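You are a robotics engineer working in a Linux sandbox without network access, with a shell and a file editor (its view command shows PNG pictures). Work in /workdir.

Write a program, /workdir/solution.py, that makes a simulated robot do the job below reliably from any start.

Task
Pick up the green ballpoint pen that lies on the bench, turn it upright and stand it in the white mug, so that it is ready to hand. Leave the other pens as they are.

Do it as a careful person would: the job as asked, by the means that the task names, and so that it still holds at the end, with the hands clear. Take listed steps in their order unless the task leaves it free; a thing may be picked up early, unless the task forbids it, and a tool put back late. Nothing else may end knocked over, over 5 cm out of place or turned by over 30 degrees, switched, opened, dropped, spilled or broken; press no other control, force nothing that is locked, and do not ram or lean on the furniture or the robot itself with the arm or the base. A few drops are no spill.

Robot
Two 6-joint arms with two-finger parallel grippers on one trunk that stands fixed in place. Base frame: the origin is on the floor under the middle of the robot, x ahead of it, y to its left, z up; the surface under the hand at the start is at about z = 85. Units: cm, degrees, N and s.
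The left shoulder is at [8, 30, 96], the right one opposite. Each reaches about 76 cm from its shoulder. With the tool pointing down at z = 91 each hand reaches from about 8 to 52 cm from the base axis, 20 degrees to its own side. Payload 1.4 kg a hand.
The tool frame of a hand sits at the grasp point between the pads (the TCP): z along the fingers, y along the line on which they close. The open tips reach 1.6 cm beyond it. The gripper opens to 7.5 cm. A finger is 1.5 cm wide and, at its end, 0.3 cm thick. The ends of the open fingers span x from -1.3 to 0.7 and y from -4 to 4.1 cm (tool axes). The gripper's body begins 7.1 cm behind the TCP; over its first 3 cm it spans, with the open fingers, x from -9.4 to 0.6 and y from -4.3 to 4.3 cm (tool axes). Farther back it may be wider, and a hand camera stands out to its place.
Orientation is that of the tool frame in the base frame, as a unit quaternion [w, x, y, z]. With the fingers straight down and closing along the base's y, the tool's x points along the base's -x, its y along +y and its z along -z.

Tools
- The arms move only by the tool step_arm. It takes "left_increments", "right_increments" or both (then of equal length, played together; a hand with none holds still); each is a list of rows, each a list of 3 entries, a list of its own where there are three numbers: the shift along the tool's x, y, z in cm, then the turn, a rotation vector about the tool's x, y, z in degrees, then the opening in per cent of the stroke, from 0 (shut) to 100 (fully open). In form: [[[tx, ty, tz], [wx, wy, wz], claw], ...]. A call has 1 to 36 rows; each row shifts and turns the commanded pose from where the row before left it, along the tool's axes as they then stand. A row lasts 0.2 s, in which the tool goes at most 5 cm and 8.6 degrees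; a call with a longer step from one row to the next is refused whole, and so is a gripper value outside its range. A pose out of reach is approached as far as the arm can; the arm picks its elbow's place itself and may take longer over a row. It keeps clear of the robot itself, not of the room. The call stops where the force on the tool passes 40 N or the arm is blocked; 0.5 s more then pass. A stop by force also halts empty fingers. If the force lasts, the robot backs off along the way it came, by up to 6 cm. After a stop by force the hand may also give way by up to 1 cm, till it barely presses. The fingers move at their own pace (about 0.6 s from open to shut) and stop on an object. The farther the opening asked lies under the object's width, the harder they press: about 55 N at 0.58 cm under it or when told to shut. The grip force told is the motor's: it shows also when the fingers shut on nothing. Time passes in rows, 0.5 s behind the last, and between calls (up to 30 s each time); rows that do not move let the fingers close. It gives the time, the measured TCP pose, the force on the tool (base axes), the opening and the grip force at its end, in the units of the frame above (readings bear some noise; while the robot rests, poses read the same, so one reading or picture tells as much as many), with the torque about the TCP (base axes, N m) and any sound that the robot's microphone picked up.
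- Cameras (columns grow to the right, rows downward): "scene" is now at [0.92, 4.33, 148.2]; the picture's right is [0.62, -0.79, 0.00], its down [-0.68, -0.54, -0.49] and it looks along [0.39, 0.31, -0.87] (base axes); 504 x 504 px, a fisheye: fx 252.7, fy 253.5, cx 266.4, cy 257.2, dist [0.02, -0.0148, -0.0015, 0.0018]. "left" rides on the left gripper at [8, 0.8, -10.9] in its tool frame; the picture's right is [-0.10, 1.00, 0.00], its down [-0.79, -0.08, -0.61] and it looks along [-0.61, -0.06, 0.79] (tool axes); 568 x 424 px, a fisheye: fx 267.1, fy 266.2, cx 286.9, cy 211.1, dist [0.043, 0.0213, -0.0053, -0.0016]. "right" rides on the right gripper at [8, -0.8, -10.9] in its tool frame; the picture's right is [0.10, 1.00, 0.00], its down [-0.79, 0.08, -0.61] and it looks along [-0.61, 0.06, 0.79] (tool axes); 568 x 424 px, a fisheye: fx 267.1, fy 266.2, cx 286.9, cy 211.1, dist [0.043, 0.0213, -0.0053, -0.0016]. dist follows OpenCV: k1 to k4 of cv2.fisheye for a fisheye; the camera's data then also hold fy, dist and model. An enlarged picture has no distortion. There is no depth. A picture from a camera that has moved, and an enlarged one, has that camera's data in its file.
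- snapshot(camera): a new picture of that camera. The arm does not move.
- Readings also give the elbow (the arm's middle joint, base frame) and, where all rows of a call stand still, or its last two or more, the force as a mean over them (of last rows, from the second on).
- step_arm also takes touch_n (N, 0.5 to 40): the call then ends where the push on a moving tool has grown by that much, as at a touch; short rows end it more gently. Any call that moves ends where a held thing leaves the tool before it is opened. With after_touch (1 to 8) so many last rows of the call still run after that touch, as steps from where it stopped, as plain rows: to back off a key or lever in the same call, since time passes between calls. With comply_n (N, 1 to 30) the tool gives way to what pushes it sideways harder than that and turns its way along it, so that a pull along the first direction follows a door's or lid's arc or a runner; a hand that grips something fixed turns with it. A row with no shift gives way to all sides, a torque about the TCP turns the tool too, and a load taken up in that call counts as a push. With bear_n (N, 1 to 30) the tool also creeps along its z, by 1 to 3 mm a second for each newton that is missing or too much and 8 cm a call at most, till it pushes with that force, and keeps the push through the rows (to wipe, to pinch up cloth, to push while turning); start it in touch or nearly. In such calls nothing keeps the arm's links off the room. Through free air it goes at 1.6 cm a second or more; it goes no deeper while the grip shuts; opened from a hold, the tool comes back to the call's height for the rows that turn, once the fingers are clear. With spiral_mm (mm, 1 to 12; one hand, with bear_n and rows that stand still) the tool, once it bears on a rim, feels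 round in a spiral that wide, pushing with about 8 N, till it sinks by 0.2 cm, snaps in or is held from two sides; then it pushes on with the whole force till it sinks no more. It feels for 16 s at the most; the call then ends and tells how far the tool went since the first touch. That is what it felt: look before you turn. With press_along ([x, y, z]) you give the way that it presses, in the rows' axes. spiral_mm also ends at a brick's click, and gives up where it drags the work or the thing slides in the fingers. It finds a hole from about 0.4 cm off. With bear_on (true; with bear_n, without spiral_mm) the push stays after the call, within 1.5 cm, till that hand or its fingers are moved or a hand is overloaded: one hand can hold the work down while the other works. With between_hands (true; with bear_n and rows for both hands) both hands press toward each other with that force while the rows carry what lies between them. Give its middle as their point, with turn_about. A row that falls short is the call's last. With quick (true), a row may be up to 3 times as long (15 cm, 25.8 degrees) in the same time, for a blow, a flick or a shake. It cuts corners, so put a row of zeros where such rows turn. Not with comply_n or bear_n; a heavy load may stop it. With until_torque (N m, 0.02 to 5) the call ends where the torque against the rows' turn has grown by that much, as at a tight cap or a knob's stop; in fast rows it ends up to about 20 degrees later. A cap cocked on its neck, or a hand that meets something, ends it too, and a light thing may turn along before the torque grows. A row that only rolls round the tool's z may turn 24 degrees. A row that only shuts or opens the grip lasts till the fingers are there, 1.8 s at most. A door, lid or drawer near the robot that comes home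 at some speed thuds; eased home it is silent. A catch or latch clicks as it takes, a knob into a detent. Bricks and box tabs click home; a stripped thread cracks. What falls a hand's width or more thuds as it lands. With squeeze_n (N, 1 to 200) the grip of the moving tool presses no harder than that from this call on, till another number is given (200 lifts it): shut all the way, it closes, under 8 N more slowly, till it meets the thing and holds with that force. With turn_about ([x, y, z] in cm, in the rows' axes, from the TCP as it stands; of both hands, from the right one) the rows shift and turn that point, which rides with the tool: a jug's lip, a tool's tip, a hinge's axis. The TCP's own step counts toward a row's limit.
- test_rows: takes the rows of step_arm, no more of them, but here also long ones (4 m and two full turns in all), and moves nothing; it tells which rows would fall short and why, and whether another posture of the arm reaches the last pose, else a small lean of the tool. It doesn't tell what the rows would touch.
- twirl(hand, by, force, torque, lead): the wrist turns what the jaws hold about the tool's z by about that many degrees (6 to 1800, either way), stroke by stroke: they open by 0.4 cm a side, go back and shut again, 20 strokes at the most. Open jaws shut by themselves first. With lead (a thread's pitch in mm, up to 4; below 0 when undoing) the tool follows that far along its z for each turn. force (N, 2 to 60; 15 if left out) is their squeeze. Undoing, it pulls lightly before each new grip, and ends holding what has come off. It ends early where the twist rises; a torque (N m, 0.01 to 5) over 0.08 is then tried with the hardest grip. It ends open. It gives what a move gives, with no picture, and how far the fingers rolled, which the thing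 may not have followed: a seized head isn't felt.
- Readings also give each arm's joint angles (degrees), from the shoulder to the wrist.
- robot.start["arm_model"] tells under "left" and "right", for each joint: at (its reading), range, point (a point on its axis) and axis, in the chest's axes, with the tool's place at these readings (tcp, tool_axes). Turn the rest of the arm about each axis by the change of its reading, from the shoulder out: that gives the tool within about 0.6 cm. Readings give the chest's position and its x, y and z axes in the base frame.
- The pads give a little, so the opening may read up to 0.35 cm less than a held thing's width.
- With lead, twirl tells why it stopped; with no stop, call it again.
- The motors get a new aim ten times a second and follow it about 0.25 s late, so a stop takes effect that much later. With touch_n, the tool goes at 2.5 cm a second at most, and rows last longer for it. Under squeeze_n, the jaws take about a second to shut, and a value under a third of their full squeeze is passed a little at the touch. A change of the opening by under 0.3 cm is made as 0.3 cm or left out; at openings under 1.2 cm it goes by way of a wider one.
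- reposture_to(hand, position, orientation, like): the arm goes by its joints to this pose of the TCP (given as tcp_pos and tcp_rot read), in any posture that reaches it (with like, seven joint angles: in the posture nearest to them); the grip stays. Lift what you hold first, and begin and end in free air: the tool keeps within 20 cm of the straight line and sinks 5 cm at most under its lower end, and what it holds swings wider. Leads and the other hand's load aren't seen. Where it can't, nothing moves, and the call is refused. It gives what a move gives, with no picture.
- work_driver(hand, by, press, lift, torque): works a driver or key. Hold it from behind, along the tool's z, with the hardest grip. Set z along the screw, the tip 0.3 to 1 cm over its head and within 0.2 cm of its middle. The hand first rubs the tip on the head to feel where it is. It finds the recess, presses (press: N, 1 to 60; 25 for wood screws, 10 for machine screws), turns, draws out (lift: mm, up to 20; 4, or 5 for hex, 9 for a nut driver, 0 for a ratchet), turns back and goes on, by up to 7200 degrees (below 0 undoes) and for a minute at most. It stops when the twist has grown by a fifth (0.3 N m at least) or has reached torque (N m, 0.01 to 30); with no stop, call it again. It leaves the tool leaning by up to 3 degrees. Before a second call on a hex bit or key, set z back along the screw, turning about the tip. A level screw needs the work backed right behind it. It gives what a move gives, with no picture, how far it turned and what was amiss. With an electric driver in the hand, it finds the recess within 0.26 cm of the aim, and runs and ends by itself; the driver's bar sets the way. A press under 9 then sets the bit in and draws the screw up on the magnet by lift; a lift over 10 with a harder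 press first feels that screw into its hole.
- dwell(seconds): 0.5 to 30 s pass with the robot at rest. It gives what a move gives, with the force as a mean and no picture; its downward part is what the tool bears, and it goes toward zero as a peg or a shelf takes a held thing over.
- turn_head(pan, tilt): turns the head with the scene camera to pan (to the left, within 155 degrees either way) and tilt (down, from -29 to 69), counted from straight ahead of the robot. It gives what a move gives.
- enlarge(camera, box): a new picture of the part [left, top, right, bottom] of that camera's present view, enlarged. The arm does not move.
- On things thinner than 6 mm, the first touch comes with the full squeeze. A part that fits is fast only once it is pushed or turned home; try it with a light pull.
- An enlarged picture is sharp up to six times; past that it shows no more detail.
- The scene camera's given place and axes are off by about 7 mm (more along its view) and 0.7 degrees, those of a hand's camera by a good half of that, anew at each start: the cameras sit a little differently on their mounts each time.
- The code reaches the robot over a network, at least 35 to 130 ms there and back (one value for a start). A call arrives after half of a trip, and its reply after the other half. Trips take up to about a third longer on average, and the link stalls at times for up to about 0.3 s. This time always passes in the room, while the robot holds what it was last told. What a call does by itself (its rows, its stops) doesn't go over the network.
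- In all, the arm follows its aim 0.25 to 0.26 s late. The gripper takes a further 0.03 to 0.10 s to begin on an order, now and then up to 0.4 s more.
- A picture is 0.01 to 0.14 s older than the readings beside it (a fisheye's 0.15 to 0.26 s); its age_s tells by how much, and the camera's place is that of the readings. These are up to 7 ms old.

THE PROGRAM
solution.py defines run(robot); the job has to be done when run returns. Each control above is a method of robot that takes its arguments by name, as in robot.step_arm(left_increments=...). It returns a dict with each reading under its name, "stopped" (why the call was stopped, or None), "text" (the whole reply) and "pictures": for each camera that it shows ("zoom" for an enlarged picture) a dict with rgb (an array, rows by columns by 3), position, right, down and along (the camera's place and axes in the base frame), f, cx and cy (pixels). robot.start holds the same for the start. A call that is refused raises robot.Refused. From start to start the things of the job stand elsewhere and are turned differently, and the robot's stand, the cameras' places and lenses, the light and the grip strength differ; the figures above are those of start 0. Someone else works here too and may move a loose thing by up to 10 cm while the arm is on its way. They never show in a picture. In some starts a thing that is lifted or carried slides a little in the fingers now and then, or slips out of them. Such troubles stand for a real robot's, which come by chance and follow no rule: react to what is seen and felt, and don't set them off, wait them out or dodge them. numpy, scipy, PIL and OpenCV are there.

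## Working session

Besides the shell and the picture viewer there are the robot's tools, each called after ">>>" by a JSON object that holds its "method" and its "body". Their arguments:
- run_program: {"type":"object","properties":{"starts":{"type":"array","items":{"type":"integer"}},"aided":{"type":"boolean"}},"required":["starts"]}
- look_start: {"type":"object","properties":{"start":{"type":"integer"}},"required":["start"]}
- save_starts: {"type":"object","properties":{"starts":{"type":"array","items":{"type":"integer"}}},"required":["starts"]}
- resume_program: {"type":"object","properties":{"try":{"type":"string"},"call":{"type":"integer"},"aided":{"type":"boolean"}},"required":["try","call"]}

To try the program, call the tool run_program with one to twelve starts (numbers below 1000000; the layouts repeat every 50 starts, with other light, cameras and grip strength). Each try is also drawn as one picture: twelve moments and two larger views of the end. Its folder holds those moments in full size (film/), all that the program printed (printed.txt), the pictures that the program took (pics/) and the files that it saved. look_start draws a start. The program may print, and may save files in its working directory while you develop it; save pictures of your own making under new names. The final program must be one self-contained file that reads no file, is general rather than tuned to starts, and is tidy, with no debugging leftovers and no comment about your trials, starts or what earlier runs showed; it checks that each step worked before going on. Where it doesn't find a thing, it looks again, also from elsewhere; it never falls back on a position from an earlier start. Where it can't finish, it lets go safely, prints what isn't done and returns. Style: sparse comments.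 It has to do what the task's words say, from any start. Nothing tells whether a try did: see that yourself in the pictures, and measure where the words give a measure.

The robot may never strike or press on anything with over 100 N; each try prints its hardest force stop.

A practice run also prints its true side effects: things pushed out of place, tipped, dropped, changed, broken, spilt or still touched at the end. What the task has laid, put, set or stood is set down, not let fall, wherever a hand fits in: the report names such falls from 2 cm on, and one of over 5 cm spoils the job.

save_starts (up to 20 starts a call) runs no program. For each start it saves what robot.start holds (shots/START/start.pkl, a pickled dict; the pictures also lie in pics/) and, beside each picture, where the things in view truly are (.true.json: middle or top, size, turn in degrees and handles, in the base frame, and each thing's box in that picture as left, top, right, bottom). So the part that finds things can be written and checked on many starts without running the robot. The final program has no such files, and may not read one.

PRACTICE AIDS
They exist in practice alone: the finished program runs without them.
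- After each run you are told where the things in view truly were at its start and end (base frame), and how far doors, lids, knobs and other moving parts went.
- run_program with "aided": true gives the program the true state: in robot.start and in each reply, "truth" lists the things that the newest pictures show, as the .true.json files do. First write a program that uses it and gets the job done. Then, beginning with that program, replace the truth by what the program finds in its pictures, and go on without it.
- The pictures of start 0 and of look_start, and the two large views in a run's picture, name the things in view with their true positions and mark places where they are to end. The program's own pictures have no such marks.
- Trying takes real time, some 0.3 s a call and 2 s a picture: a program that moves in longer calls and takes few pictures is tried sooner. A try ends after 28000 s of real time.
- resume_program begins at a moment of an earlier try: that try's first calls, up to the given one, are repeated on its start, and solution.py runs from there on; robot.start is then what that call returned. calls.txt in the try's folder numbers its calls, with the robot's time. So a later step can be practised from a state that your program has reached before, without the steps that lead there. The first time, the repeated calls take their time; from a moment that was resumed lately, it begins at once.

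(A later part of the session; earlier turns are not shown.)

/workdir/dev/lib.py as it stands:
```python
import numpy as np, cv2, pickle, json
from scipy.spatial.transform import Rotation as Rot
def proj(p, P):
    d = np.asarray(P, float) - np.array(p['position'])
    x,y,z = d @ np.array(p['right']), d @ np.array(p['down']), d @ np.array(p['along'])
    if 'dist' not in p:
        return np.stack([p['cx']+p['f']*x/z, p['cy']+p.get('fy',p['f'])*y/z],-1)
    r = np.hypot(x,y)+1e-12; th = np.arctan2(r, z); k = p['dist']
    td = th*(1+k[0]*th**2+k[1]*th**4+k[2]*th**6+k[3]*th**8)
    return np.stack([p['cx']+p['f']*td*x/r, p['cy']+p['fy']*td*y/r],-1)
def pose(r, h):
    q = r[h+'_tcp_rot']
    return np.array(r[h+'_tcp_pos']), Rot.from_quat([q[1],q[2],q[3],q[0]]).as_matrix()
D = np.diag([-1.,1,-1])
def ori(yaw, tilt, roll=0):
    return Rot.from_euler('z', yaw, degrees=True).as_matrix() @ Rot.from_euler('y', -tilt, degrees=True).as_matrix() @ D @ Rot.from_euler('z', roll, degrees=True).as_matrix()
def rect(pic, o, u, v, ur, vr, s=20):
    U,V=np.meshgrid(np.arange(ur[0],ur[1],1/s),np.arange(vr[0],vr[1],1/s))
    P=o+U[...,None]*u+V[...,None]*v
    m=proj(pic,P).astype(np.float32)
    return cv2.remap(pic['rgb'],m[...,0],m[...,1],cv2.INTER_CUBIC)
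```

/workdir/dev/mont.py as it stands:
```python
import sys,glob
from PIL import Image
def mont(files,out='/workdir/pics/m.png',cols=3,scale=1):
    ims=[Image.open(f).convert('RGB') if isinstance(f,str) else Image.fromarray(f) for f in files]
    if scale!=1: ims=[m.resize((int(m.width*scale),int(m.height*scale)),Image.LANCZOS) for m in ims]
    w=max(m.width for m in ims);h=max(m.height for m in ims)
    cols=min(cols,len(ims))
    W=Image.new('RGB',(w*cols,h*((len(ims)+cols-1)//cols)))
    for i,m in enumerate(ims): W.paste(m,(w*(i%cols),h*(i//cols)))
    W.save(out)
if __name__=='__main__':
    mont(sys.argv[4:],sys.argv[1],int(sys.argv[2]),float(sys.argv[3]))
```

View /workdir/pics/m.png

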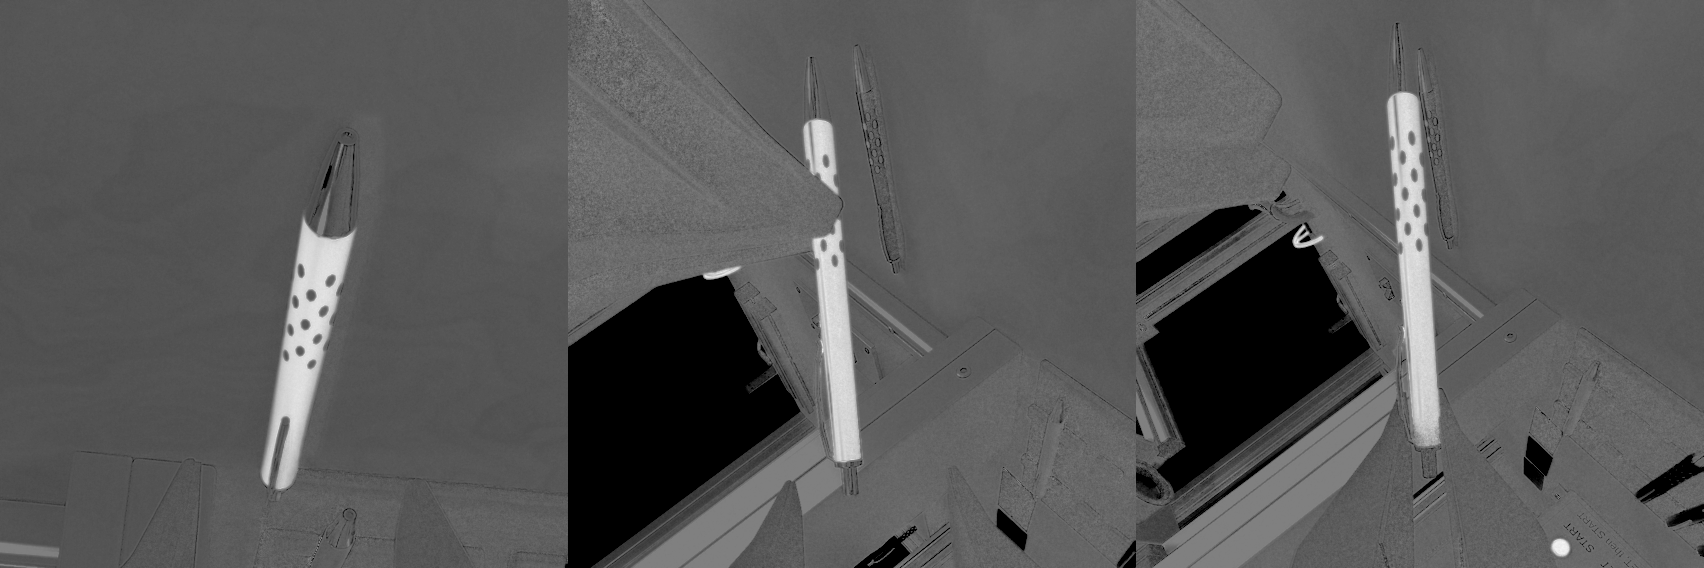

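```bash
cd /workdir; ls; ls dev; cat dev/p1_geom.py
```

```text
dev
pics
runs
shots
solution.py
start0
exp1.py
exp2.py
g.py
kin.py
lib.py
mont.py
p1_geom.py
p2_vision.py
p3_plan.py
p4_motion.py
showlog.py
t1.py
t2.py
t3.py
truth.py
"""Stand the green pen, tip down, in the white mug.

One hand picks the pen up near its tip and passes it to the other hand, which takes it
near the button, turns it upright and lowers it onto the bottom of the mug.
Units are cm and degrees; a pose is a position and a rotation matrix in the base frame.
"""
from collections import namedtuple

import cv2
import numpy as np
from scipy import ndimage, optimize
from scipy.spatial.transform import Rotation

UP = np.array([0.0, 0.0, 1.0])
SIDE = {"left": 1.0, "right": -1.0}
OTHER = {"left": "right", "right": "left"}

BENCH = 85.0
PEN_LENGTH, PEN_RADIUS = 13.8, 0.5
MUG_RADIUS, MUG_HEIGHT, MUG_FLOOR = 3.9, 9.5, 0.8

UPPER_ARM, FOREARM, WRIST_LINK, ELBOW_STRAIGHT = 26.4, 25.23, 7.38, 13.75
WRIST_IN_TOOL = np.array([-4.33, 0.0, -16.67])
JOINT_LOW = np.array([-140.0, -88.0, 20.0, -88.0, -88.0, -118.0])
JOINT_HIGH = np.array([140.0, 118.0, 175.0, 88.0, 88.0, 118.0])
STROKE = 7.5
FINGERTIP_PAD = np.array([0.15, 0.0, 1.25])
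FINGER_PAD = np.array([-0.3, 0.0, 0.1])

# The axis of a pen points from its tip to its button.
Pen = namedtuple("Pen", "tip axis")
Mug = namedtuple("Mug", "centre handle")


class GiveUp(Exception):
    pass


# ---------------------------------------------------------------- geometry

def dot(a, b):
    return np.sum(a * b, axis=-1)


def col(a):
    return np.asarray(a)[..., None]


def norm(a):
    return np.linalg.norm(a, axis=-1)


def unit(a):
    return a / col(norm(a) + 1e-12)


def angle_between(a, b):
    return np.degrees(np.arccos(np.clip(dot(unit(a), unit(b)), -1, 1)))


def heading(v):
    return np.degrees(np.arctan2(v[..., 1], v[..., 0]))


def level(azimuth):
    a = np.radians(azimuth)
    return np.stack([np.cos(a), np.sin(a), 0 * a], -1)


def turn(axis, degrees):
    vectors = unit(np.asarray(axis, float)) * col(np.radians(degrees))
    return Rotation.from_rotvec(vectors.reshape(-1, 3)).as_matrix().reshape(vectors.shape + (3,))


def turn_size(A, B):
    return np.degrees(np.arccos(np.clip((np.sum(A * B, axis=(-1, -2)) - 1) / 2, -1, 1)))


def align(a, b):
    return turn(np.cross(a, b) + 1e-9, angle_between(a, b))


def aim(azimuth, tilt, roll=0.0):
    """Fingers tilted out from straight down towards an azimuth, hand camera underneath."""
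    return turn(UP, azimuth) @ turn([0, 1, 0], 180.0 - np.asarray(tilt)) @ turn(UP, roll)


def combinations(*values):
    return [g.ravel().astype(float) for g in np.meshgrid(*values, indexing="ij")]


def pen_point(pen, from_tip):
    return pen.tip + col(from_tip) * pen.axis


def pen_to_base(pen, p, R):
    return Pen(p + R @ pen.tip, R @ pen.axis)


def pen_to_tool(pen, p, R):
    return Pen(R.T @ (pen.tip - p), R.T @ pen.axis)


# ---------------------------------------------------------------- arm model

def arm_root(hand):
    return np.array([6.0, 30.0 * SIDE[hand], 96.0])


def joints_for(hand, p, R):
    wrist = p + R @ WRIST_IN_TOOL - arm_root(hand)
    yaw = heading(wrist)
    out, side = level(yaw), level(yaw + 90)
    x, z = R[..., 0], R[..., 2]
    pitch = np.arctan2(dot(z, out), z[..., 2]) % (2 * np.pi)
    link = col(np.sin(pitch)) * out + col(np.cos(pitch)) * UP
    joint = wrist - WRIST_LINK * link
    r, h = dot(joint, out) - 2.0, joint[..., 2]
    cosine = (r * r + h * h - UPPER_ARM ** 2 - FOREARM ** 2) / (2 * UPPER_ARM * FOREARM)
    bend = np.arccos(np.clip(cosine, -1, 1))
    lift = np.arctan2(r, h) - np.arctan2(FOREARM * np.sin(bend), UPPER_ARM + FOREARM * np.cos(bend))
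    elbow = bend + np.radians(ELBOW_STRAIGHT)
    hinge = np.cross(side, link)
    swing = np.arcsin(np.clip(dot(z, side), -1, 1))
    roll = np.arctan2(dot(x, np.cross(z, hinge)), dot(x, hinge))
    return np.degrees(np.stack([np.radians(yaw), lift, elbow, pitch - lift - elbow, swing, roll], -1))


def arm_links(hand, q):
    """Shoulder, elbow, pitch joint, wrist, the wrist's hinge axis and the tool's pose."""
    out, side = level(q[..., 0]), level(q[..., 0] + 90)
    a = np.radians(q)

    def sloped(angle):
        return col(np.sin(angle)) * out + col(np.cos(angle)) * UP

    shoulder = arm_root(hand) + 2.0 * out
    elbow = shoulder + UPPER_ARM * sloped(a[..., 1])
    joint = elbow + FOREARM * sloped(a[..., 1] + a[..., 2] - np.radians(ELBOW_STRAIGHT))
    link = sloped(a[..., 1] + a[..., 2] + a[..., 3])
    wrist = joint + WRIST_LINK * link
    hinge = np.cross(side, link)
    z = col(np.cos(a[..., 4])) * link + col(np.sin(a[..., 4])) * side
    x = col(np.cos(a[..., 5])) * hinge + col(np.sin(a[..., 5])) * np.cross(z, hinge)
    R = np.stack([x, np.cross(z, x), z], -1)
    return shoulder, elbow, joint, wrist, hinge, wrist - R @ WRIST_IN_TOOL, R


def pose_for(hand, q):
    return arm_links(hand, q)[-2:]


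def joint_margin(q):
    return np.minimum(q - JOINT_LOW, JOINT_HIGH - q).min(-1)


def camera_in_tool(hand):
    return np.array([8.0, 0.8 * SIDE[hand], -10.9])


FINGERTIP_BALLS = 4


def arm_balls(hand, q, opening, held=None):
    """Centres and radii of balls that cover the fingers, the hand, the arm and a held pen."""
    finger = [(0.2, 0.15, 1.1, 0.5), (-0.4, 0.3, -0.3, 1.0), (-0.6, 0.7, -2.2, 1.3), (-2.8, 0.6, -2.4, 1.2)]
    finger += [(x, 1.4, -4.9, 1.6) for x in (-0.8, -3.2, -5.6, -8.0)]
    balls = [(x, s * (opening / 2 + y), z, r) for x, y, z, r in finger for s in (1, -1)]
    balls += [(x, y, -7.0, 1.7) for x in (-0.8, -4.3, -7.9) for y in (-2.8, 0.0, 2.8)]
    balls += [(-4.3, 0, z, 3.2) for z in (-10.5, -13.5)] + [(-8.3, 0, -9.0, 2.0)]
    balls += [(x, 0.1 * x * SIDE[hand], -11.7, r) for x, r in ((0, 0.9), (2.5, 0.9), (5, 0.9), (8.7, 1.8))]
    if held is not None:
        balls += [(*pen_point(held, s), 0.7) for s in np.linspace(0.3, PEN_LENGTH - 0.3, 8)]
    balls = np.array(balls)
    shoulder, elbow, joint, wrist, hinge, p, R = arm_links(hand, q)
    arm = [wrist, wrist - 5.5 * hinge] + [joint + t * (elbow - joint) for t in np.linspace(0, 1, 6)]
    arm += [(shoulder + 2 * elbow) / 3]
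    centres = p[..., None, :] + balls[:, :3] @ np.swapaxes(R, -1, -2)
    radii = np.r_[balls[:, 3], 3.6, np.full(len(arm) - 1, 4.4)]
    return np.concatenate([centres, np.stack(arm, -2)], -2), radii


def ball_gaps(centres, radii, others, other_radii):
    squares = (dot(centres, centres)[..., :, None] + dot(others, others)[..., None, :]
               - 2 * centres @ np.swapaxes(others, -1, -2))
    return (np.sqrt(np.maximum(squares, 0)) - other_radii).min(-1) - radii


def mug_gaps(centres, radii, mug):
    d = centres - mug.centre
    over = np.maximum(d[..., 2] - MUG_HEIGHT, 0)
    body = np.hypot(np.maximum(norm(d[..., :2]) - MUG_RADIUS, 0), over)
    if mug.handle is None:
        beside = norm(d[..., :2]) - 7.8
    else:
        along = np.clip(dot(d, mug.handle), MUG_RADIUS, 7.2)
        beside = norm((d - col(along) * mug.handle)[..., :2]) - 0.7
    handle = np.hypot(np.maximum(beside, 0), np.maximum(d[..., 2] - MUG_HEIGHT + 0.7, 0))
    return np.minimum(body, handle) - radii


def sight_gap(eye, targets, centres, radii):
    """How far the balls stay from the lines of sight from an eye to the targets."""
    lines = (targets - eye[..., None, :])[..., :, None, :]
    offsets = (centres - eye[..., None, :])[..., None, :, :]
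    t = np.clip(dot(offsets, lines) / dot(lines, lines), 0, 1)
    return (norm(offsets - col(t) * lines) - radii).min((-1, -2))
```

```bash
cd /workdir; cat dev/p2_vision.py; cat dev/p3_plan.py
```

```text
# ---------------------------------------------------------------- cameras

def camera_axes(picture):
    return np.array([picture["right"], picture["down"], picture["along"]], float)


def project(picture, points):
    x, y, z = np.moveaxis((points - np.asarray(picture["position"])) @ camera_axes(picture).T, -1, 0)
    if picture.get("model") == "fisheye":
        r = np.hypot(x, y) + 1e-12
        t = np.arctan2(r, z)
        scale = t * (1 + sum(k * t ** (2 * i + 2) for i, k in enumerate(picture["dist"]))) / r
    else:
        scale = 1 / np.maximum(z, 1e-3)
    fy = picture.get("fy", picture["f"])
    return np.stack([picture["cx"] + picture["f"] * scale * x, picture["cy"] + fy * scale * y], -1)


def rays(picture, pixels):
    """Directions through the pixels of an enlarged picture."""
    x = (pixels[..., 0] - picture["cx"]) / picture["f"]
    y = (pixels[..., 1] - picture["cy"]) / picture.get("fy", picture["f"])
    return unit(np.stack([x, y, np.ones_like(x)], -1) @ camera_axes(picture))


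def at_height(picture, pixels, z):
    d, eye = rays(picture, pixels), np.asarray(picture["position"])
    return eye + d * col((z - eye[2]) / np.minimum(d[..., 2], -1e-3))


def sample(image, pixels):
    return ndimage.map_coordinates(image, [pixels[..., 1], pixels[..., 0]], order=1, mode="nearest")


def in_picture(picture, pixels, border=1):
    rows, columns = picture["rgb"].shape[:2]
    return np.all((pixels >= border) & (pixels <= np.array([columns, rows]) - 1 - border), -1)


def log_grey(picture):
    return np.log(cv2.GaussianBlur(picture["rgb"].mean(-1), (0, 0), 0.7) + 8.0)


# ---------------------------------------------------------------- finding the mug

def rim_scores(picture, centres):
    """How well a bright ring of the rim's size, darker inside, fits round each centre (1 at best)."""
    grey = log_grey(picture)
    total, turns = 0.0, np.arange(0, 360, 10)
    for way in level(turns):
        pixels = [project(picture, centres + MUG_HEIGHT * UP + r * way) for r in MUG_RADIUS + np.array([-0.7, -0.2, 0.3])]
        inner, rim, outer = (sample(grey, uv) for uv in pixels)
        edges = 0.55 * np.tanh((rim - inner) / 0.12) + 0.45 * np.tanh((rim - outer) / 0.06)
        total = total + np.maximum(edges, 0) * in_picture(picture, pixels[1]) * (inner > rim - 1.2)
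    return total / len(turns)


def find_rim(picture, x_range, y_range, step):
    x, y = combinations(np.arange(*x_range, step), np.arange(*y_range, step))
    centres = np.stack([x, y, np.full(len(x), BENCH)], -1)
    scores = rim_scores(picture, centres)
    return centres[np.argmax(scores)], scores.max()


def refine_rim(picture, near, reach):
    centre, _ = find_rim(picture, (near[0] - reach, near[0] + reach), (near[1] - reach, near[1] + reach), 0.15)
    return find_rim(picture, (centre[0] - 0.2, centre[0] + 0.2), (centre[1] - 0.2, centre[1] + 0.2), 0.04)


HANDLE_LINE = np.array([(4.5, 8.1), (5.3, 8.3), (6.3, 7.8), (6.95, 6.6), (7.05, 5.4), (6.6, 4.0), (5.7, 2.6), (4.6, 1.8)])


def find_handle(picture, centre):
    """The level direction in which the outline of a handle fits best, or None."""
    grey, eye = log_grey(picture), np.asarray(picture["position"])
    line = ndimage.zoom(HANDLE_LINE, (4, 1), order=1)
    slope = unit(np.gradient(line, axis=0))
    out = level(np.arange(0, 360, 3))[:, None]
    points = centre + line[:, :1] * out + line[:, 1:] * UP
    tangent, side = slope[:, :1] * out + slope[:, 1:] * UP, np.cross(UP, out)
    view = unit(points - eye)
    across = unit(np.cross(view, tangent))
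    half = np.hypot(0.65 * dot(across, side), 0.4 * dot(across, np.cross(side, tangent)))
    towards_eye = points[..., None, :] - col(np.arange(0.3, 12, 0.3)) * view[..., None, :] - centre
    hidden = ((norm(towards_eye[..., :2]) < MUG_RADIUS + 0.3) & (towards_eye[..., 2] < MUG_HEIGHT + 0.2)).any(-1)
    edges = 0.0
    for sign in (1, -1):
        steps = [np.abs(sample(grey, project(picture, points + sign * col(half + d + 0.12) * across))
                        - sample(grey, project(picture, points + sign * col(half + d - 0.12) * across)))
                 for d in (-0.1, 0.0, 0.1)]
        edges = edges + 0.5 * np.tanh(np.max(steps, 0) / 0.08)
    scores = (edges * ~hidden).sum(-1) / ((~hidden).sum(-1) + 2)
    best = np.argmax(scores)
    rival = scores[angle_between(out[:, 0], out[best, 0]) > 30].max()
    DEBUG.append((scores[best], rival, heading(out[best, 0])))
    return out[best, 0] if scores[best] > 1.15 * rival else None


# ---------------------------------------------------------------- planning

class Room:
    """What the arms have to keep away from."""

    def __init__(self, mug, pen):
        self.mug = mug
        self.clutter = np.zeros((0, 3))
        ends = pen_point(pen, np.array([0.0, PEN_LENGTH]))[:, 0]
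        self.work_x = ends.min()
        self.far_x = ends.max()

    def gaps(self, centres, radii):
        """Room around each ball; whatever stands behind the pen's place counts as a wall."""
        wall = self.far_x - centres[..., 0] - radii
        wall = np.maximum(wall, 9.0 - norm((centres - self.mug.centre)[..., :2]))
        gaps = np.minimum(mug_gaps(centres, radii, self.mug), wall)
        return np.minimum(gaps, centres[..., 2] - radii - BENCH)


def best_of(score):
    i = int(np.argmax(score))
    return i if np.isfinite(score[i]) else None


PICK_OPENING = 3.4
PICK_LOOK = np.array([-2.5, 6.0])


def plan_pick(room, pen, hand):
    """A fingertip grasp on the tip half of the lying pen: score, place on the pen, orientation."""
    s, tilt, skew, lean, flip = combinations(
        np.arange(2.8, 6.3, 0.7), np.arange(-10, 47, 4), (-16, -8, 0, 8, 16), (-12, -6, 0, 6, 12), (0, 180))
    azimuth = heading(pen.axis) + flip + skew
    R = turn(level(azimuth), lean) @ aim(azimuth, tilt)
    p = pen_point(pen, s) - R @ FINGERTIP_PAD
    q = joints_for(hand, p, R)
    above = joints_for(hand, p + PICK_LOOK[0] * level(azimuth) + PICK_LOOK[1] * UP, R)
    margin = np.minimum(joint_margin(q), joint_margin(above))
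    gap = np.full(len(s), np.inf)
    for joints in (q, above):
        centres, radii = arm_balls(hand, joints, PICK_OPENING)
        gap = np.minimum(gap, room.gaps(centres, radii)[:, FINGERTIP_BALLS:].min(-1))
        gap = np.minimum(gap, mug_gaps(centres, radii, room.mug).min(-1))
        if len(room.clutter):
            gap = np.minimum(gap, 0.8 + ball_gaps(centres[:, :8], radii[:8], room.clutter, 0.3).min(-1))
    score = (np.minimum(margin, 25) / 5 + 3 * np.minimum(gap, 2.5) - np.abs(s - 4.2) / 1.5 - np.abs(tilt - 32) / 12
             - np.abs(skew) / 6 - np.abs(lean) / 4 - flip / 90)
    i = best_of(np.where((margin > 4) & (gap > 0.2), score, -np.inf))
    return None if i is None else (score[i], s[i], R[i])


TAKE_OPENING = 4.5
TAKE_BACK = 5.5
UPRIGHT_GRASP = (11.3, (60, 66, 72))
PASSING_GRASP = (3.5, (90, 110, 130))


def plan_handover(room, giver, held, present, grasp):
    """The giver's pose, and the taker's orientation for a grasp (place on the pen, finger angles)."""
    taker, (place, angles) = OTHER[giver], grasp
    inward = -SIDE[giver]
    azimuth, tilt, roll, y, z = combinations(
        inward * np.arange(-30, 121, 15), np.arange(20, 111, 15), np.arange(-90, 91, 30),
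        (-12, -4, 4, 12), BENCH + np.array([13, 16, 20, 24, 29]))
    Rg = aim(azimuth, tilt, roll)
    pg = np.stack([np.full(len(y), room.work_x), y, z], -1) - Rg @ pen_point(held, PEN_LENGTH / 2)
    qg = joints_for(giver, pg, Rg)
    away = joints_for(giver, pg - 4.0 * Rg[..., 2], Rg)
    margin = np.minimum(joint_margin(qg), joint_margin(away))
    gap = room.gaps(*arm_balls(giver, qg, 3.0, held)).min(-1)
    keep = (margin > 10) & (gap > 2.0)
    pg, Rg, qg, z = pg[keep], Rg[keep], qg[keep], z[keep]
    base = -turn_size(Rg, present) / 60 - (z - BENCH) / 5
    margin, gap = margin[keep], gap[keep]

    g, spin, angle = combinations(np.arange(len(pg)), np.arange(0, 360, 15), angles)
    g = g.astype(int)
    pen = pen_to_base(held, pg[g], Rg[g])
    closing = (turn(pen.axis, spin) @ col(unit(np.cross(pen.axis, UP + 1e-3))))[..., 0]
    across = np.cross(closing, pen.axis)
    fingers = col(np.sin(np.radians(angle))) * across - col(np.cos(np.radians(angle))) * pen.axis
    Rt = np.stack([np.cross(closing, fingers), closing, fingers], -1)
    pt = pen_point(pen, place) - Rt @ FINGER_PAD
    qt, back = joints_for(taker, pt, Rt), joints_for(taker, pt - TAKE_BACK * fingers, Rt)
    margin = np.minimum(margin[g], np.minimum(joint_margin(qt), joint_margin(back)))
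    score = base[g] + np.minimum(margin, 30) / 5 - np.abs(angle - np.median(angles)) / 8 - np.abs(qt[:, 5]) / 60
    top = np.argsort(-np.where(margin > 10, score, -np.inf))[:min(2500, int(np.sum(margin > 10)))]
    if not len(top):
        return None

    giver_balls = arm_balls(giver, qg[g[top]], 3.0)
    taker_balls = arm_balls(taker, qt[top], TAKE_OPENING)
    apart = ball_gaps(*taker_balls, *giver_balls).min(-1)
    gap = np.minimum(gap[g[top]], room.gaps(*taker_balls).min(-1))
    gap = np.minimum(gap, room.gaps(*arm_balls(taker, back[top], TAKE_OPENING)).min(-1))
    eye = pt[top] - 0.5 * TAKE_BACK * fingers[top] + Rt[top] @ camera_in_tool(taker)
    targets = pen.tip[top, None] + col(np.linspace(1.5, 12.5, 6)) * pen.axis[top, None]
    sight = sight_gap(eye, targets, giver_balls[0][:, FINGERTIP_BALLS:], giver_balls[1][FINGERTIP_BALLS:])
    score = score[top] + 2 * np.minimum(apart, 3.5) + np.minimum(gap, 4) + 2 * np.minimum(sight, 1.0)
    i = best_of(np.where((apart > 1.2) & (gap > 2.0), score, -np.inf))
    return None if i is None else (pg[g[top[i]]], Rg[g[top[i]]], Rt[top[i]])


HOVER = 2.5


def plan_upright(room, hand, held, eye):
    """The hand's orientation that holds the pen upright over the mug and in it."""
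    azimuth, lean = combinations(np.arange(-180, 180, 6), (0, 5, 10, 15))
    slope = angle_between(held.axis, -UP)
    R = aim(azimuth, slope + lean) @ align(held.axis, aim(0.0, slope).T @ UP)
    floor = room.mug.centre + MUG_FLOOR * UP
    p = floor - R @ held.tip
    inside = joints_for(hand, p, R)
    over = joints_for(hand, p + (MUG_HEIGHT - MUG_FLOOR + HOVER) * UP, R)
    margin = np.minimum(joint_margin(inside), joint_margin(over))
    centres, radii = arm_balls(hand, inside, 2.0)
    gap = room.gaps(centres, radii)[:, FINGERTIP_BALLS:].min(-1)
    rim = room.mug.centre + MUG_HEIGHT * UP + MUG_RADIUS * level(np.arange(0, 360, 45))
    sight = sight_gap(eye, rim, *arm_balls(hand, over, 1.0))
    score = np.minimum(margin, 30) / 5 + np.minimum(gap, 1.0) + np.minimum(sight, 3.0) - lean / 5 - np.abs(over[:, 4]) / 30
    i = best_of(np.where((margin > 5) & (gap > -0.5), score, -np.inf))
    return None if i is None else R[i]


def joint_line(a, b):
    return a + np.linspace(0, 1, 2 + int(np.abs(b - a).max() / 3))[:, None] * (b - a)


def plan_route(room, hand, start, goal, opening, held, other_balls):
    """Joint angles along the shortest of several ways round the mug and the other arm."""
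    def variants(p, R):
        shifted = [p + up * UP - back * R[:, 2] for up in (0, 4, 8, 14) for back in (0, 6)]
        q = joints_for(hand, np.array(shifted), np.array([R] * len(shifted)))
        return [q[0]] + [v for v in q[1:] if joint_margin(v) > 2]

    def room_left(q):
        centres, radii = arm_balls(hand, q, opening, held)
        return np.minimum(room.gaps(centres, radii), ball_gaps(centres, radii, *other_balls)), centres

    starts, goals = variants(*start), variants(*goal)
    wanted = np.minimum(3.0, np.minimum(room_left(starts[0])[0], room_left(goals[0])[0]))
    routes = []
    for a in starts:
        for b in goals:
            q = np.vstack([joint_line(starts[0], a), joint_line(a, b), joint_line(b, goals[0])])
            gaps, centres = room_left(q)
            cost = norm(np.diff(centres, axis=0)).mean(-1).sum() + 40 * max(0.0, (wanted - gaps).max())
            if held is not None:
                middle = pen_to_base(held, *pose_for(hand, q))
                x = pen_point(middle, PEN_LENGTH / 2)[:, 0]
                cost += 5 * max(0.0, min(x[0], x[-1], room.work_x - 4) - x.min())
            routes.append((cost, (np.minimum(wanted, 0.7) - gaps).max(), q))
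    passable = [r for r in routes if r[1] < 0.3]
    return min(passable, key=lambda r: r[0])[2] if passable else None
```

```bash
cd /workdir; cat dev/p4_motion.py; cat dev/exp1.py; cat dev/showlog.py; cat dev/truth.py
```

```text
# ---------------------------------------------------------------- motion

class Arms:
    """Moves that always start from the measured pose, so that errors don't add up."""

    def __init__(self, robot):
        self.robot = robot
        self.state = dict(robot.start)
        self.opening = {hand: STROKE for hand in SIDE}

    def note(self, reply):
        self.state.update(reply)
        return reply["stopped"]

    def pose(self, hand):
        w, x, y, z = self.state[hand + "_tcp_rot"]
        return np.array(self.state[hand + "_tcp_pos"], float), Rotation.from_quat([x, y, z, w]).as_matrix()

    def width(self, hand):
        return self.state[hand + "_gripper_width"]

    def balls(self, hand):
        return arm_balls(hand, joints_for(hand, *self.pose(hand)), self.width(hand))

    def play(self, hand, rows, **options):
        claw = float(np.clip(100 * self.opening[hand] / STROKE, 0, 100))
        rows = [[[float(v) for v in shift], [float(v) for v in spin], claw] for shift, spin in rows]
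        for i in range(0, len(rows), 36):
            stopped = self.note(self.robot.step_arm(**{hand + "_increments": rows[i:i + 36]}, **options))
            if stopped:
                return stopped
        return None

    def follow(self, hand, positions, rotations, pace=2.5, **options):
        """Go through the poses, at most pace cm a row, with a soft start and end."""
        p, R = self.pose(hand)
        positions, rotations = np.vstack([p, positions]), np.concatenate([R[None], rotations])
        effort = np.maximum(norm(np.diff(positions, axis=0)) / pace, turn_size(rotations[1:], rotations[:-1]) / 6.0)
        marks = np.r_[0, np.cumsum(effort + 1e-6)]
        count = int(np.ceil(marks[-1])) + (2 if marks[-1] > 1 else 0)
        steps = np.ones(count)
        steps[[0, -1]] = 0.4
        poses = [(p, R)]
        for t in np.cumsum(steps) / steps.sum() * marks[-1]:
            i = min(int(np.searchsorted(marks, t)), len(marks) - 1)
            share = (t - marks[i - 1]) / (marks[i] - marks[i - 1])
            spin = Rotation.from_matrix(rotations[i - 1].T @ rotations[i]).as_rotvec()
            poses.append((positions[i - 1] + share * (positions[i] - positions[i - 1]),
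                          rotations[i - 1] @ Rotation.from_rotvec(share * spin).as_matrix()))
        rows = [(A.T @ (b - a), Rotation.from_matrix(A.T @ B).as_rotvec(degrees=True))
                for (a, A), (b, B) in zip(poses, poses[1:])]
        return self.play(hand, rows, **options)

    def glide(self, hand, p, R=None, **options):
        R = self.pose(hand)[1] if R is None else R
        return self.follow(hand, np.array([p]), np.array([R]), **options)

    def shift(self, hand, by, **options):
        return self.glide(hand, self.pose(hand)[0] + by, **options)

    def settle(self, hand, p, R, within=0.25):
        for _ in range(3):
            now, facing = self.pose(hand)
            if norm(p - now) < within and turn_size(R, facing) < 1.5:
                break
            stopped = self.glide(hand, p, R, pace=1.2)
            if stopped:
                return stopped
        return None

    def set_opening(self, hand, opening, **options):
        self.opening[hand] = opening
        return self.play(hand, [(np.zeros(3), np.zeros(3))] * 2, **options)

import pickle
def proj(p, P):
    d = np.asarray(P, float) - np.array(p['position'])
    x,y,z = d @ np.array(p['right']), d @ np.array(p['down']), d @ np.array(p['along'])
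    r = np.hypot(x,y)+1e-12; th = np.arctan2(r, z); k = p['dist']
    td = th*(1+k[0]*th**2+k[1]*th**4+k[2]*th**6+k[3]*th**8)
    return np.stack([p['cx']+p['f']*td*x/r, p['cy']+p['fy']*td*y/r],-1)
def run(robot):
    np.set_printoptions(precision=2,suppress=True,linewidth=200)
    A=Arms(robot); log=[]
    def say(tag,hand,st=None):
        s=A.state; print(tag,s['clock'],A.pose(hand)[0],s[hand+'_ft_force'],s[hand+'_gripper_width'],s[hand+'_gripper_force'],st)
    def truth(r):
        pens=[t for t in r['truth'] if 'ballp' in t['name']]
        return pens,[t for t in r['truth'] if t['name']=='mug'],[t for t in r['truth'] if t['name']=='pen button']
    def shot(tag,cam,pts,pad=25):
        s=robot.snapshot(camera=cam); pic=s['pictures'][cam]
        uv=proj(pic,pts); c=(uv.min(0)+uv.max(0))/2; h=(uv.max(0)-uv.min(0)).max()/2+pad
        H,W=pic['rgb'].shape[:2]
        box=[max(0,int(c[0]-h)),max(0,int(c[1]-h)),min(W,int(c[0]+h)),min(H,int(c[1]+h))]
        z=robot.enlarge(camera=cam,box=box)
        log.append(dict(tag=tag,cam=cam,pic=pic,zoom=z['pictures']['zoom'],box=box,truth=s['truth'],state={k:v for k,v in A.state.items() if k not in('pictures','truth')}))
        pickle.dump(log,open('log.pkl','wb'))
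        pens,mug,but=truth(s)
        print('  shot',tag,[(t['centre'],t['yaw'],t['tilt']) for t in pens if abs(t['tilt']-90)>0.5 or t['yaw'] not in (90,-90)],[(t['centre'],t['axis']) for t in but if abs(t['axis'][0])<1 or abs(t['axis'][2])>0],[(t['centre'],t['yaw']) for t in mug])
        return s
    A.note(robot.turn_head(pan=0,tilt=48))
    for hand in SIDE:
        p,R=A.pose(hand)
        A.follow(hand,np.array([p+8*UP,[36,36*SIDE[hand],103]]),np.array([R,aim(0,30)]))
    s=robot.snapshot(camera='scene'); eye=s['pictures']['scene']['position']
    pens,mug,but=truth(s)
    pen=[t for t in pens if t['yaw']==85][0]; mug=mug[0]
    h=level(mug['yaw']); mc=np.array(mug['centre'])-1.9*h; mc[2]=85
    ax=unit(np.array([1,0.01,0.03])); pen=Pen(np.array(pen['centre'])-6.35*ax+[0,0,-.2],ax)
    room=Room(Mug(mc,h),pen)
    ends=np.array([0,13.8])
    shot('pen','scene',pen_point(pen,ends)); shot('mug','scene',np.array([mc,mc+9.5*UP]),30)
    def travel(hand,p,R,held=None):
        q=plan_route(room,hand,A.pose(hand),(p,R),A.opening[hand],held,A.balls(OTHER[hand]))
        st=A.follow(hand,*pose_for(hand,q[1:]),pace=3.0); say('travel',hand,st); print('   err',A.pose(hand)[0]-p)
        st=A.settle(hand,p,R); print('   err',A.pose(hand)[0]-p,st)
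    sc,ss,R=plan_pick(room,pen,'right'); p=pen_point(pen,ss)-R@FINGERTIP_PAD
    A.opening['right']=PICK_OPENING
    travel('right',p+[PICK_LOOK[0],0,PICK_LOOK[1]],R)
    shot('hover','right',pen_point(pen,ends))
    A.settle('right',p+2.2*UP,R); say('low','right')
    shot('low','right',pen_point(pen,ends))
    for i in range(12):
        st=A.shift('right',-0.35*UP); say('step%d'%i,'right',st)
    A.settle('right',p+2.2*UP,R); say('low','right')
    for n in (2,4):
        st=A.play('right',[(np.zeros(3),np.zeros(3))]*10,bear_n=n,press_along=(R.T@-UP).tolist()); say('bear%d'%n,'right',st); print(A.state['text'].split('head pan')[1])
        st=A.play('right',[(np.zeros(3),np.zeros(3))]*10,bear_n=n,press_along=(R.T@-UP).tolist()); say('bear%d'%n,'right',st)
        st=A.play('right',[(np.zeros(3),np.zeros(3))]*2); say('rest','right',st)
        if n==2: A.settle('right',p+2.2*UP,R); say('low','right')
    print('want',p)
    shot('down','right',pen_point(pen,ends))
    shot('down','scene',pen_point(pen,ends))
    st=A.set_opening('right',0); say('shut','right',st)
    held=pen_to_tool(pen,p,R)
    shot('shut','right',pen_point(pen,ends))
    st=A.shift('right',[-2,0,4],pace=1.2); say('lift','right',st)
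    shot('lift','right',pen_point(pen_to_base(held,*A.pose('right')),ends))
    pg,Rg,Rt=plan_handover(room,'right',held,R,UPRIGHT_GRASP)
    travel('right',pg,Rg,held)
    pw=pen_to_base(held,*A.pose('right')); pt=pen_point(pw,11.3)-Rt@FINGER_PAD; print('pen',pen_point(pw,6.35),pw.axis)
    shot('offer','scene',pen_point(pw,ends))
    A.opening['left']=TAKE_OPENING
    travel('left',pt-TAKE_BACK*Rt[:,2],Rt)
    shot('pretake','left',pen_point(pw,ends))
    st=A.settle('left',pt,Rt); say('take','left',st)
    shot('take','left',pen_point(pw,ends))
    shot('take','scene',pen_point(pw,ends),50)
    st=A.set_opening('left',0); say('shut','left',st); say('','right')
    st=A.set_opening('right',3.0); say('open','right',st)
    st=A.shift('right',-4*Rg[:,2],pace=1.2); say('away','right',st)
    held=pen_to_tool(pw,pt,Rt)
    shot('taken','left',pen_point(pw,ends))
    travel('right',np.array([36,-36,103.]),aim(0,30))
    Ru=plan_upright(room,'left',held,eye); pu=mc+12*UP-Ru@held.tip
    travel('left',pu,Ru,held)
    pw=pen_to_base(held,*A.pose('left')); print('pen',pen_point(pw,6.35),pw.axis)
    shot('over','left',pen_point(pw,ends)); shot('over','scene',np.array([mc,mc+26*UP]))
    st=A.glide('left',pu-9.5*UP,Ru,pace=1.0); say('in','left',st)
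    pw=pen_to_base(held,*A.pose('left')); print('pen',pen_point(pw,6.35),pw.axis)
    shot('in','left',pen_point(pw,ends)); shot('in','scene',np.array([mc,mc+17*UP]))
    for i in range(3):
        st=A.play('left',[(np.zeros(3),np.zeros(3))]*10,bear_n=2,press_along=(Ru.T@-UP).tolist()); say('bear','left',st)
    pw=pen_to_base(held,*A.pose('left')); print('pen',pen_point(pw,6.35),pw.axis)
    shot('floor','left',pen_point(pw,ends))
    st=A.set_opening('left',3.0); say('open','left',st)
    shot('open','left',pen_point(pw,ends))
    st=A.shift('left',-7*Ru[:,2]+2*UP,pace=1.2); say('away','left',st)
    shot('away','left',pen_point(pw,ends))
    travel('left',np.array([36,36,103.]),aim(0,30))
    shot('end','scene',np.array([mc,mc+15*UP]))
import pickle,sys
from mont import mont
import cv2
log=pickle.load(open(sys.argv[1]+'/log.pkl','rb'))
print([(i,l['tag'],l['cam']) for i,l in enumerate(log)])
ims=[]
for a in sys.argv[2:]:
    l=log[int(a.rstrip('p'))]
    im=l['pic' if a.endswith('p') else 'zoom']['rgb'].copy()
    cv2.putText(im,l['tag']+' '+l['cam'],(5,15),0,.5,(255,255,0))
    ims.append(im)
if ims: mont(ims,cols=3)
import json, numpy as np
def layout(s):
    things={}
    for c in ['scene','left','right']:
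        for t in json.load(open(f'/workdir/shots/{s}/pics/000_{c}.true.json'))['things']:
            things[(t['name'],tuple(t['centre']))]=t
    pen=[t for t in things.values() if 'ballp' in t['name'] and t['yaw']==85][0]
    mug=[t for t in things.values() if t['name']=='mug'][0]
    a=np.radians(mug['yaw']); h=np.array([np.cos(a),np.sin(a),0])
    mc=np.array(mug['centre'])-1.9*h; mc[2]=85
    ax=np.array([1,0.01,0.03]); ax/=np.linalg.norm(ax)
    tip=np.array(pen['centre'])-6.35*ax+[0,0,-.2]
    return tip,ax,mc,h
```

```bash
cd /workdir; cat dev/t3.py dev/mont.py dev/exp2.py; ls runs; cd dev; python showlog.py ../runs/008_start1 2 3 4 7 9 10 12 13 14
```

```text
import time,glob,pickle
exec(open('p1_geom.py').read()+open('p2_vision.py').read())
from mont import mont
from lib import rect
np.set_printoptions(precision=2,suppress=True,linewidth=200)
out=[]; DEBUG=[]
for f in sorted(glob.glob('../runs/009_*/log.pkl')):
    L=pickle.load(open(f,'rb'))
    m=[t for t in L[1]['truth'] if t['name']=='mug'][0]
    h=level(m['yaw']); mc=np.array(m['centre'])-1.9*h; mc[2]=85
    t=time.time()
    c,s=find_rim(L[2]['zoom'],(30,82),(-42,42),0.3)
    x,y=combinations(np.arange(30,82,.3),np.arange(-42,42,.3)); C=np.stack([x,y,0*x+85],-1)
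    t=time.time()-t
    sc=rim_scores(L[2]['zoom'],C[norm(C-c)>3]).max()
    c2,s2=refine_rim(L[1]['zoom'],c,1.5)
    find_handle(L[1]['zoom'],c2)
    print(np.array(DEBUG[-1]),f[8:20],c-mc,round(s,2),round(sc,2),c2-mc,round(s2,2),round(t,1),m['yaw'])
    if abs(abs(m['yaw'])-90)<25:
        im=rect(L[1]['zoom'],c2,h,-UP,(0,10),(-11,1),30)
        for k in range(11): cv2.line(im,(k*30,0),(k*30,400),(0,160,160),1); cv2.line(im,(0,k*30),(400,k*30),(0,160,160),1)
        out.append(im)
mont(out,cols=5)
import sys,glob
from PIL import Image
def mont(files,out='/workdir/pics/m.png',cols=3,scale=1):
    ims=[Image.open(f).convert('RGB') if isinstance(f,str) else Image.fromarray(f) for f in files]
    if scale!=1: ims=[m.resize((int(m.width*scale),int(m.height*scale)),Image.LANCZOS) for m in ims]
    w=max(m.width for m in ims);h=max(m.height for m in ims)
    cols=min(cols,len(ims))
    W=Image.new('RGB',(w*cols,h*((len(ims)+cols-1)//cols)))
    for i,m in enumerate(ims): W.paste(m,(w*(i%cols),h*(i//cols)))
    W.save(out)
if __name__=='__main__':
    mont(sys.argv[4:],sys.argv[1],int(sys.argv[2]),float(sys.argv[3]))

import pickle
def proj(p, P):
    d = np.asarray(P, float) - np.array(p['position'])
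    x,y,z = d @ np.array(p['right']), d @ np.array(p['down']), d @ np.array(p['along'])
    r = np.hypot(x,y)+1e-12; th = np.arctan2(r, z); k = p['dist']
    td = th*(1+k[0]*th**2+k[1]*th**4+k[2]*th**6+k[3]*th**8)
    return np.stack([p['cx']+p['f']*td*x/r, p['cy']+p['fy']*td*y/r],-1)
def run(robot):
    np.set_printoptions(precision=2,suppress=True,linewidth=200)
    A=Arms(robot); log=[]
    def say(tag,hand,st=None):
        s=A.state; print(tag,s['clock'],A.pose(hand)[0],s[hand+'_ft_force'],s[hand+'_gripper_width'],s[hand+'_gripper_force'],st)
    def truth(r):
        pens=[t for t in r['truth'] if 'ballp' in t['name']]
        return pens,[t for t in r['truth'] if t['name']=='mug'],[t for t in r['truth'] if t['name']=='pen button']
    def shot(tag,cam,pts,pad=25):
        s=robot.snapshot(camera=cam); pic=s['pictures'][cam]
        uv=proj(pic,pts); c=(uv.min(0)+uv.max(0))/2; h=(uv.max(0)-uv.min(0)).max()/2+pad
        H,W=pic['rgb'].shape[:2]
        box=[max(0,int(c[0]-h)),max(0,int(c[1]-h)),min(W,int(c[0]+h)),min(H,int(c[1]+h))]
        z=robot.enlarge(camera=cam,box=box)
        log.append(dict(tag=tag,cam=cam,pic=pic,zoom=z['pictures']['zoom'],box=box,truth=s['truth'],state={k:v for k,v in A.state.items() if k not in('pictures','truth')}))
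        pickle.dump(log,open('log.pkl','wb'))
        pens,mug,but=truth(s)
        print('  shot',tag,[(t['centre'],t['yaw'],t['tilt']) for t in pens if abs(t['tilt']-90)>0.5 or t['yaw'] not in (90,-90)],[(t['centre'],t['axis']) for t in but if abs(t['axis'][0])<1 or abs(t['axis'][2])>0],[(t['centre'],t['yaw']) for t in mug])
        return s
    A.note(robot.turn_head(pan=0,tilt=48))
    for hand in SIDE:
        p,R=A.pose(hand)
        A.follow(hand,np.array([p+8*UP,[36,36*SIDE[hand],103]]),np.array([R,aim(0,30)]))
    s=robot.snapshot(camera='scene'); eye=s['pictures']['scene']['position']
    pens,mug,but=truth(s)
    pen=[t for t in pens if t['yaw']==85][0]; mug=mug[0]
    h=level(mug['yaw']); mc=np.array(mug['centre'])-1.9*h; mc[2]=85
    ax=unit(np.array([1,0.01,0.03])); pen=Pen(np.array(pen['centre'])-6.35*ax+[0,0,-.2],ax)
    room=Room(Mug(mc,h),pen)
    ends=np.array([0,13.8])
    shot('pen','scene',pen_point(pen,ends)); shot('mug','scene',np.array([mc,mc+9.5*UP]),30)
    shot('wide','scene',np.array([[36,-42,85],[36,42,85],[78,-42,85],[78,42,95.]]),0)
002_start1
005_start0
006_start0
007_start1
008_start1
009_start11
009_start14
009_start18
009_start19
009_start2
009_start20
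009_start24
009_start3
009_start31
009_start34
009_start4
009_start5
[(0, 'pen', 'scene'), (1, 'mug', 'scene'), (2, 'hover', 'right'), (3, 'low', 'right'), (4, 'down', 'right'), (5, 'down', 'scene'), (6, 'shut', 'right'), (7, 'lift', 'right'), (8, 'offer', 'scene'), (9, 'pretake', 'left'), (10, 'take', 'left'), (11, 'take', 'scene'), (12, 'taken', 'left'), (13, 'over', 'left'), (14, 'over', 'scene'), (15, 'in', 'left'), (16, 'in', 'scene'), (17, 'floor', 'left'), (18, 'open', 'left'), (19, 'away', 'left'), (20, 'end', 'scene')]
```

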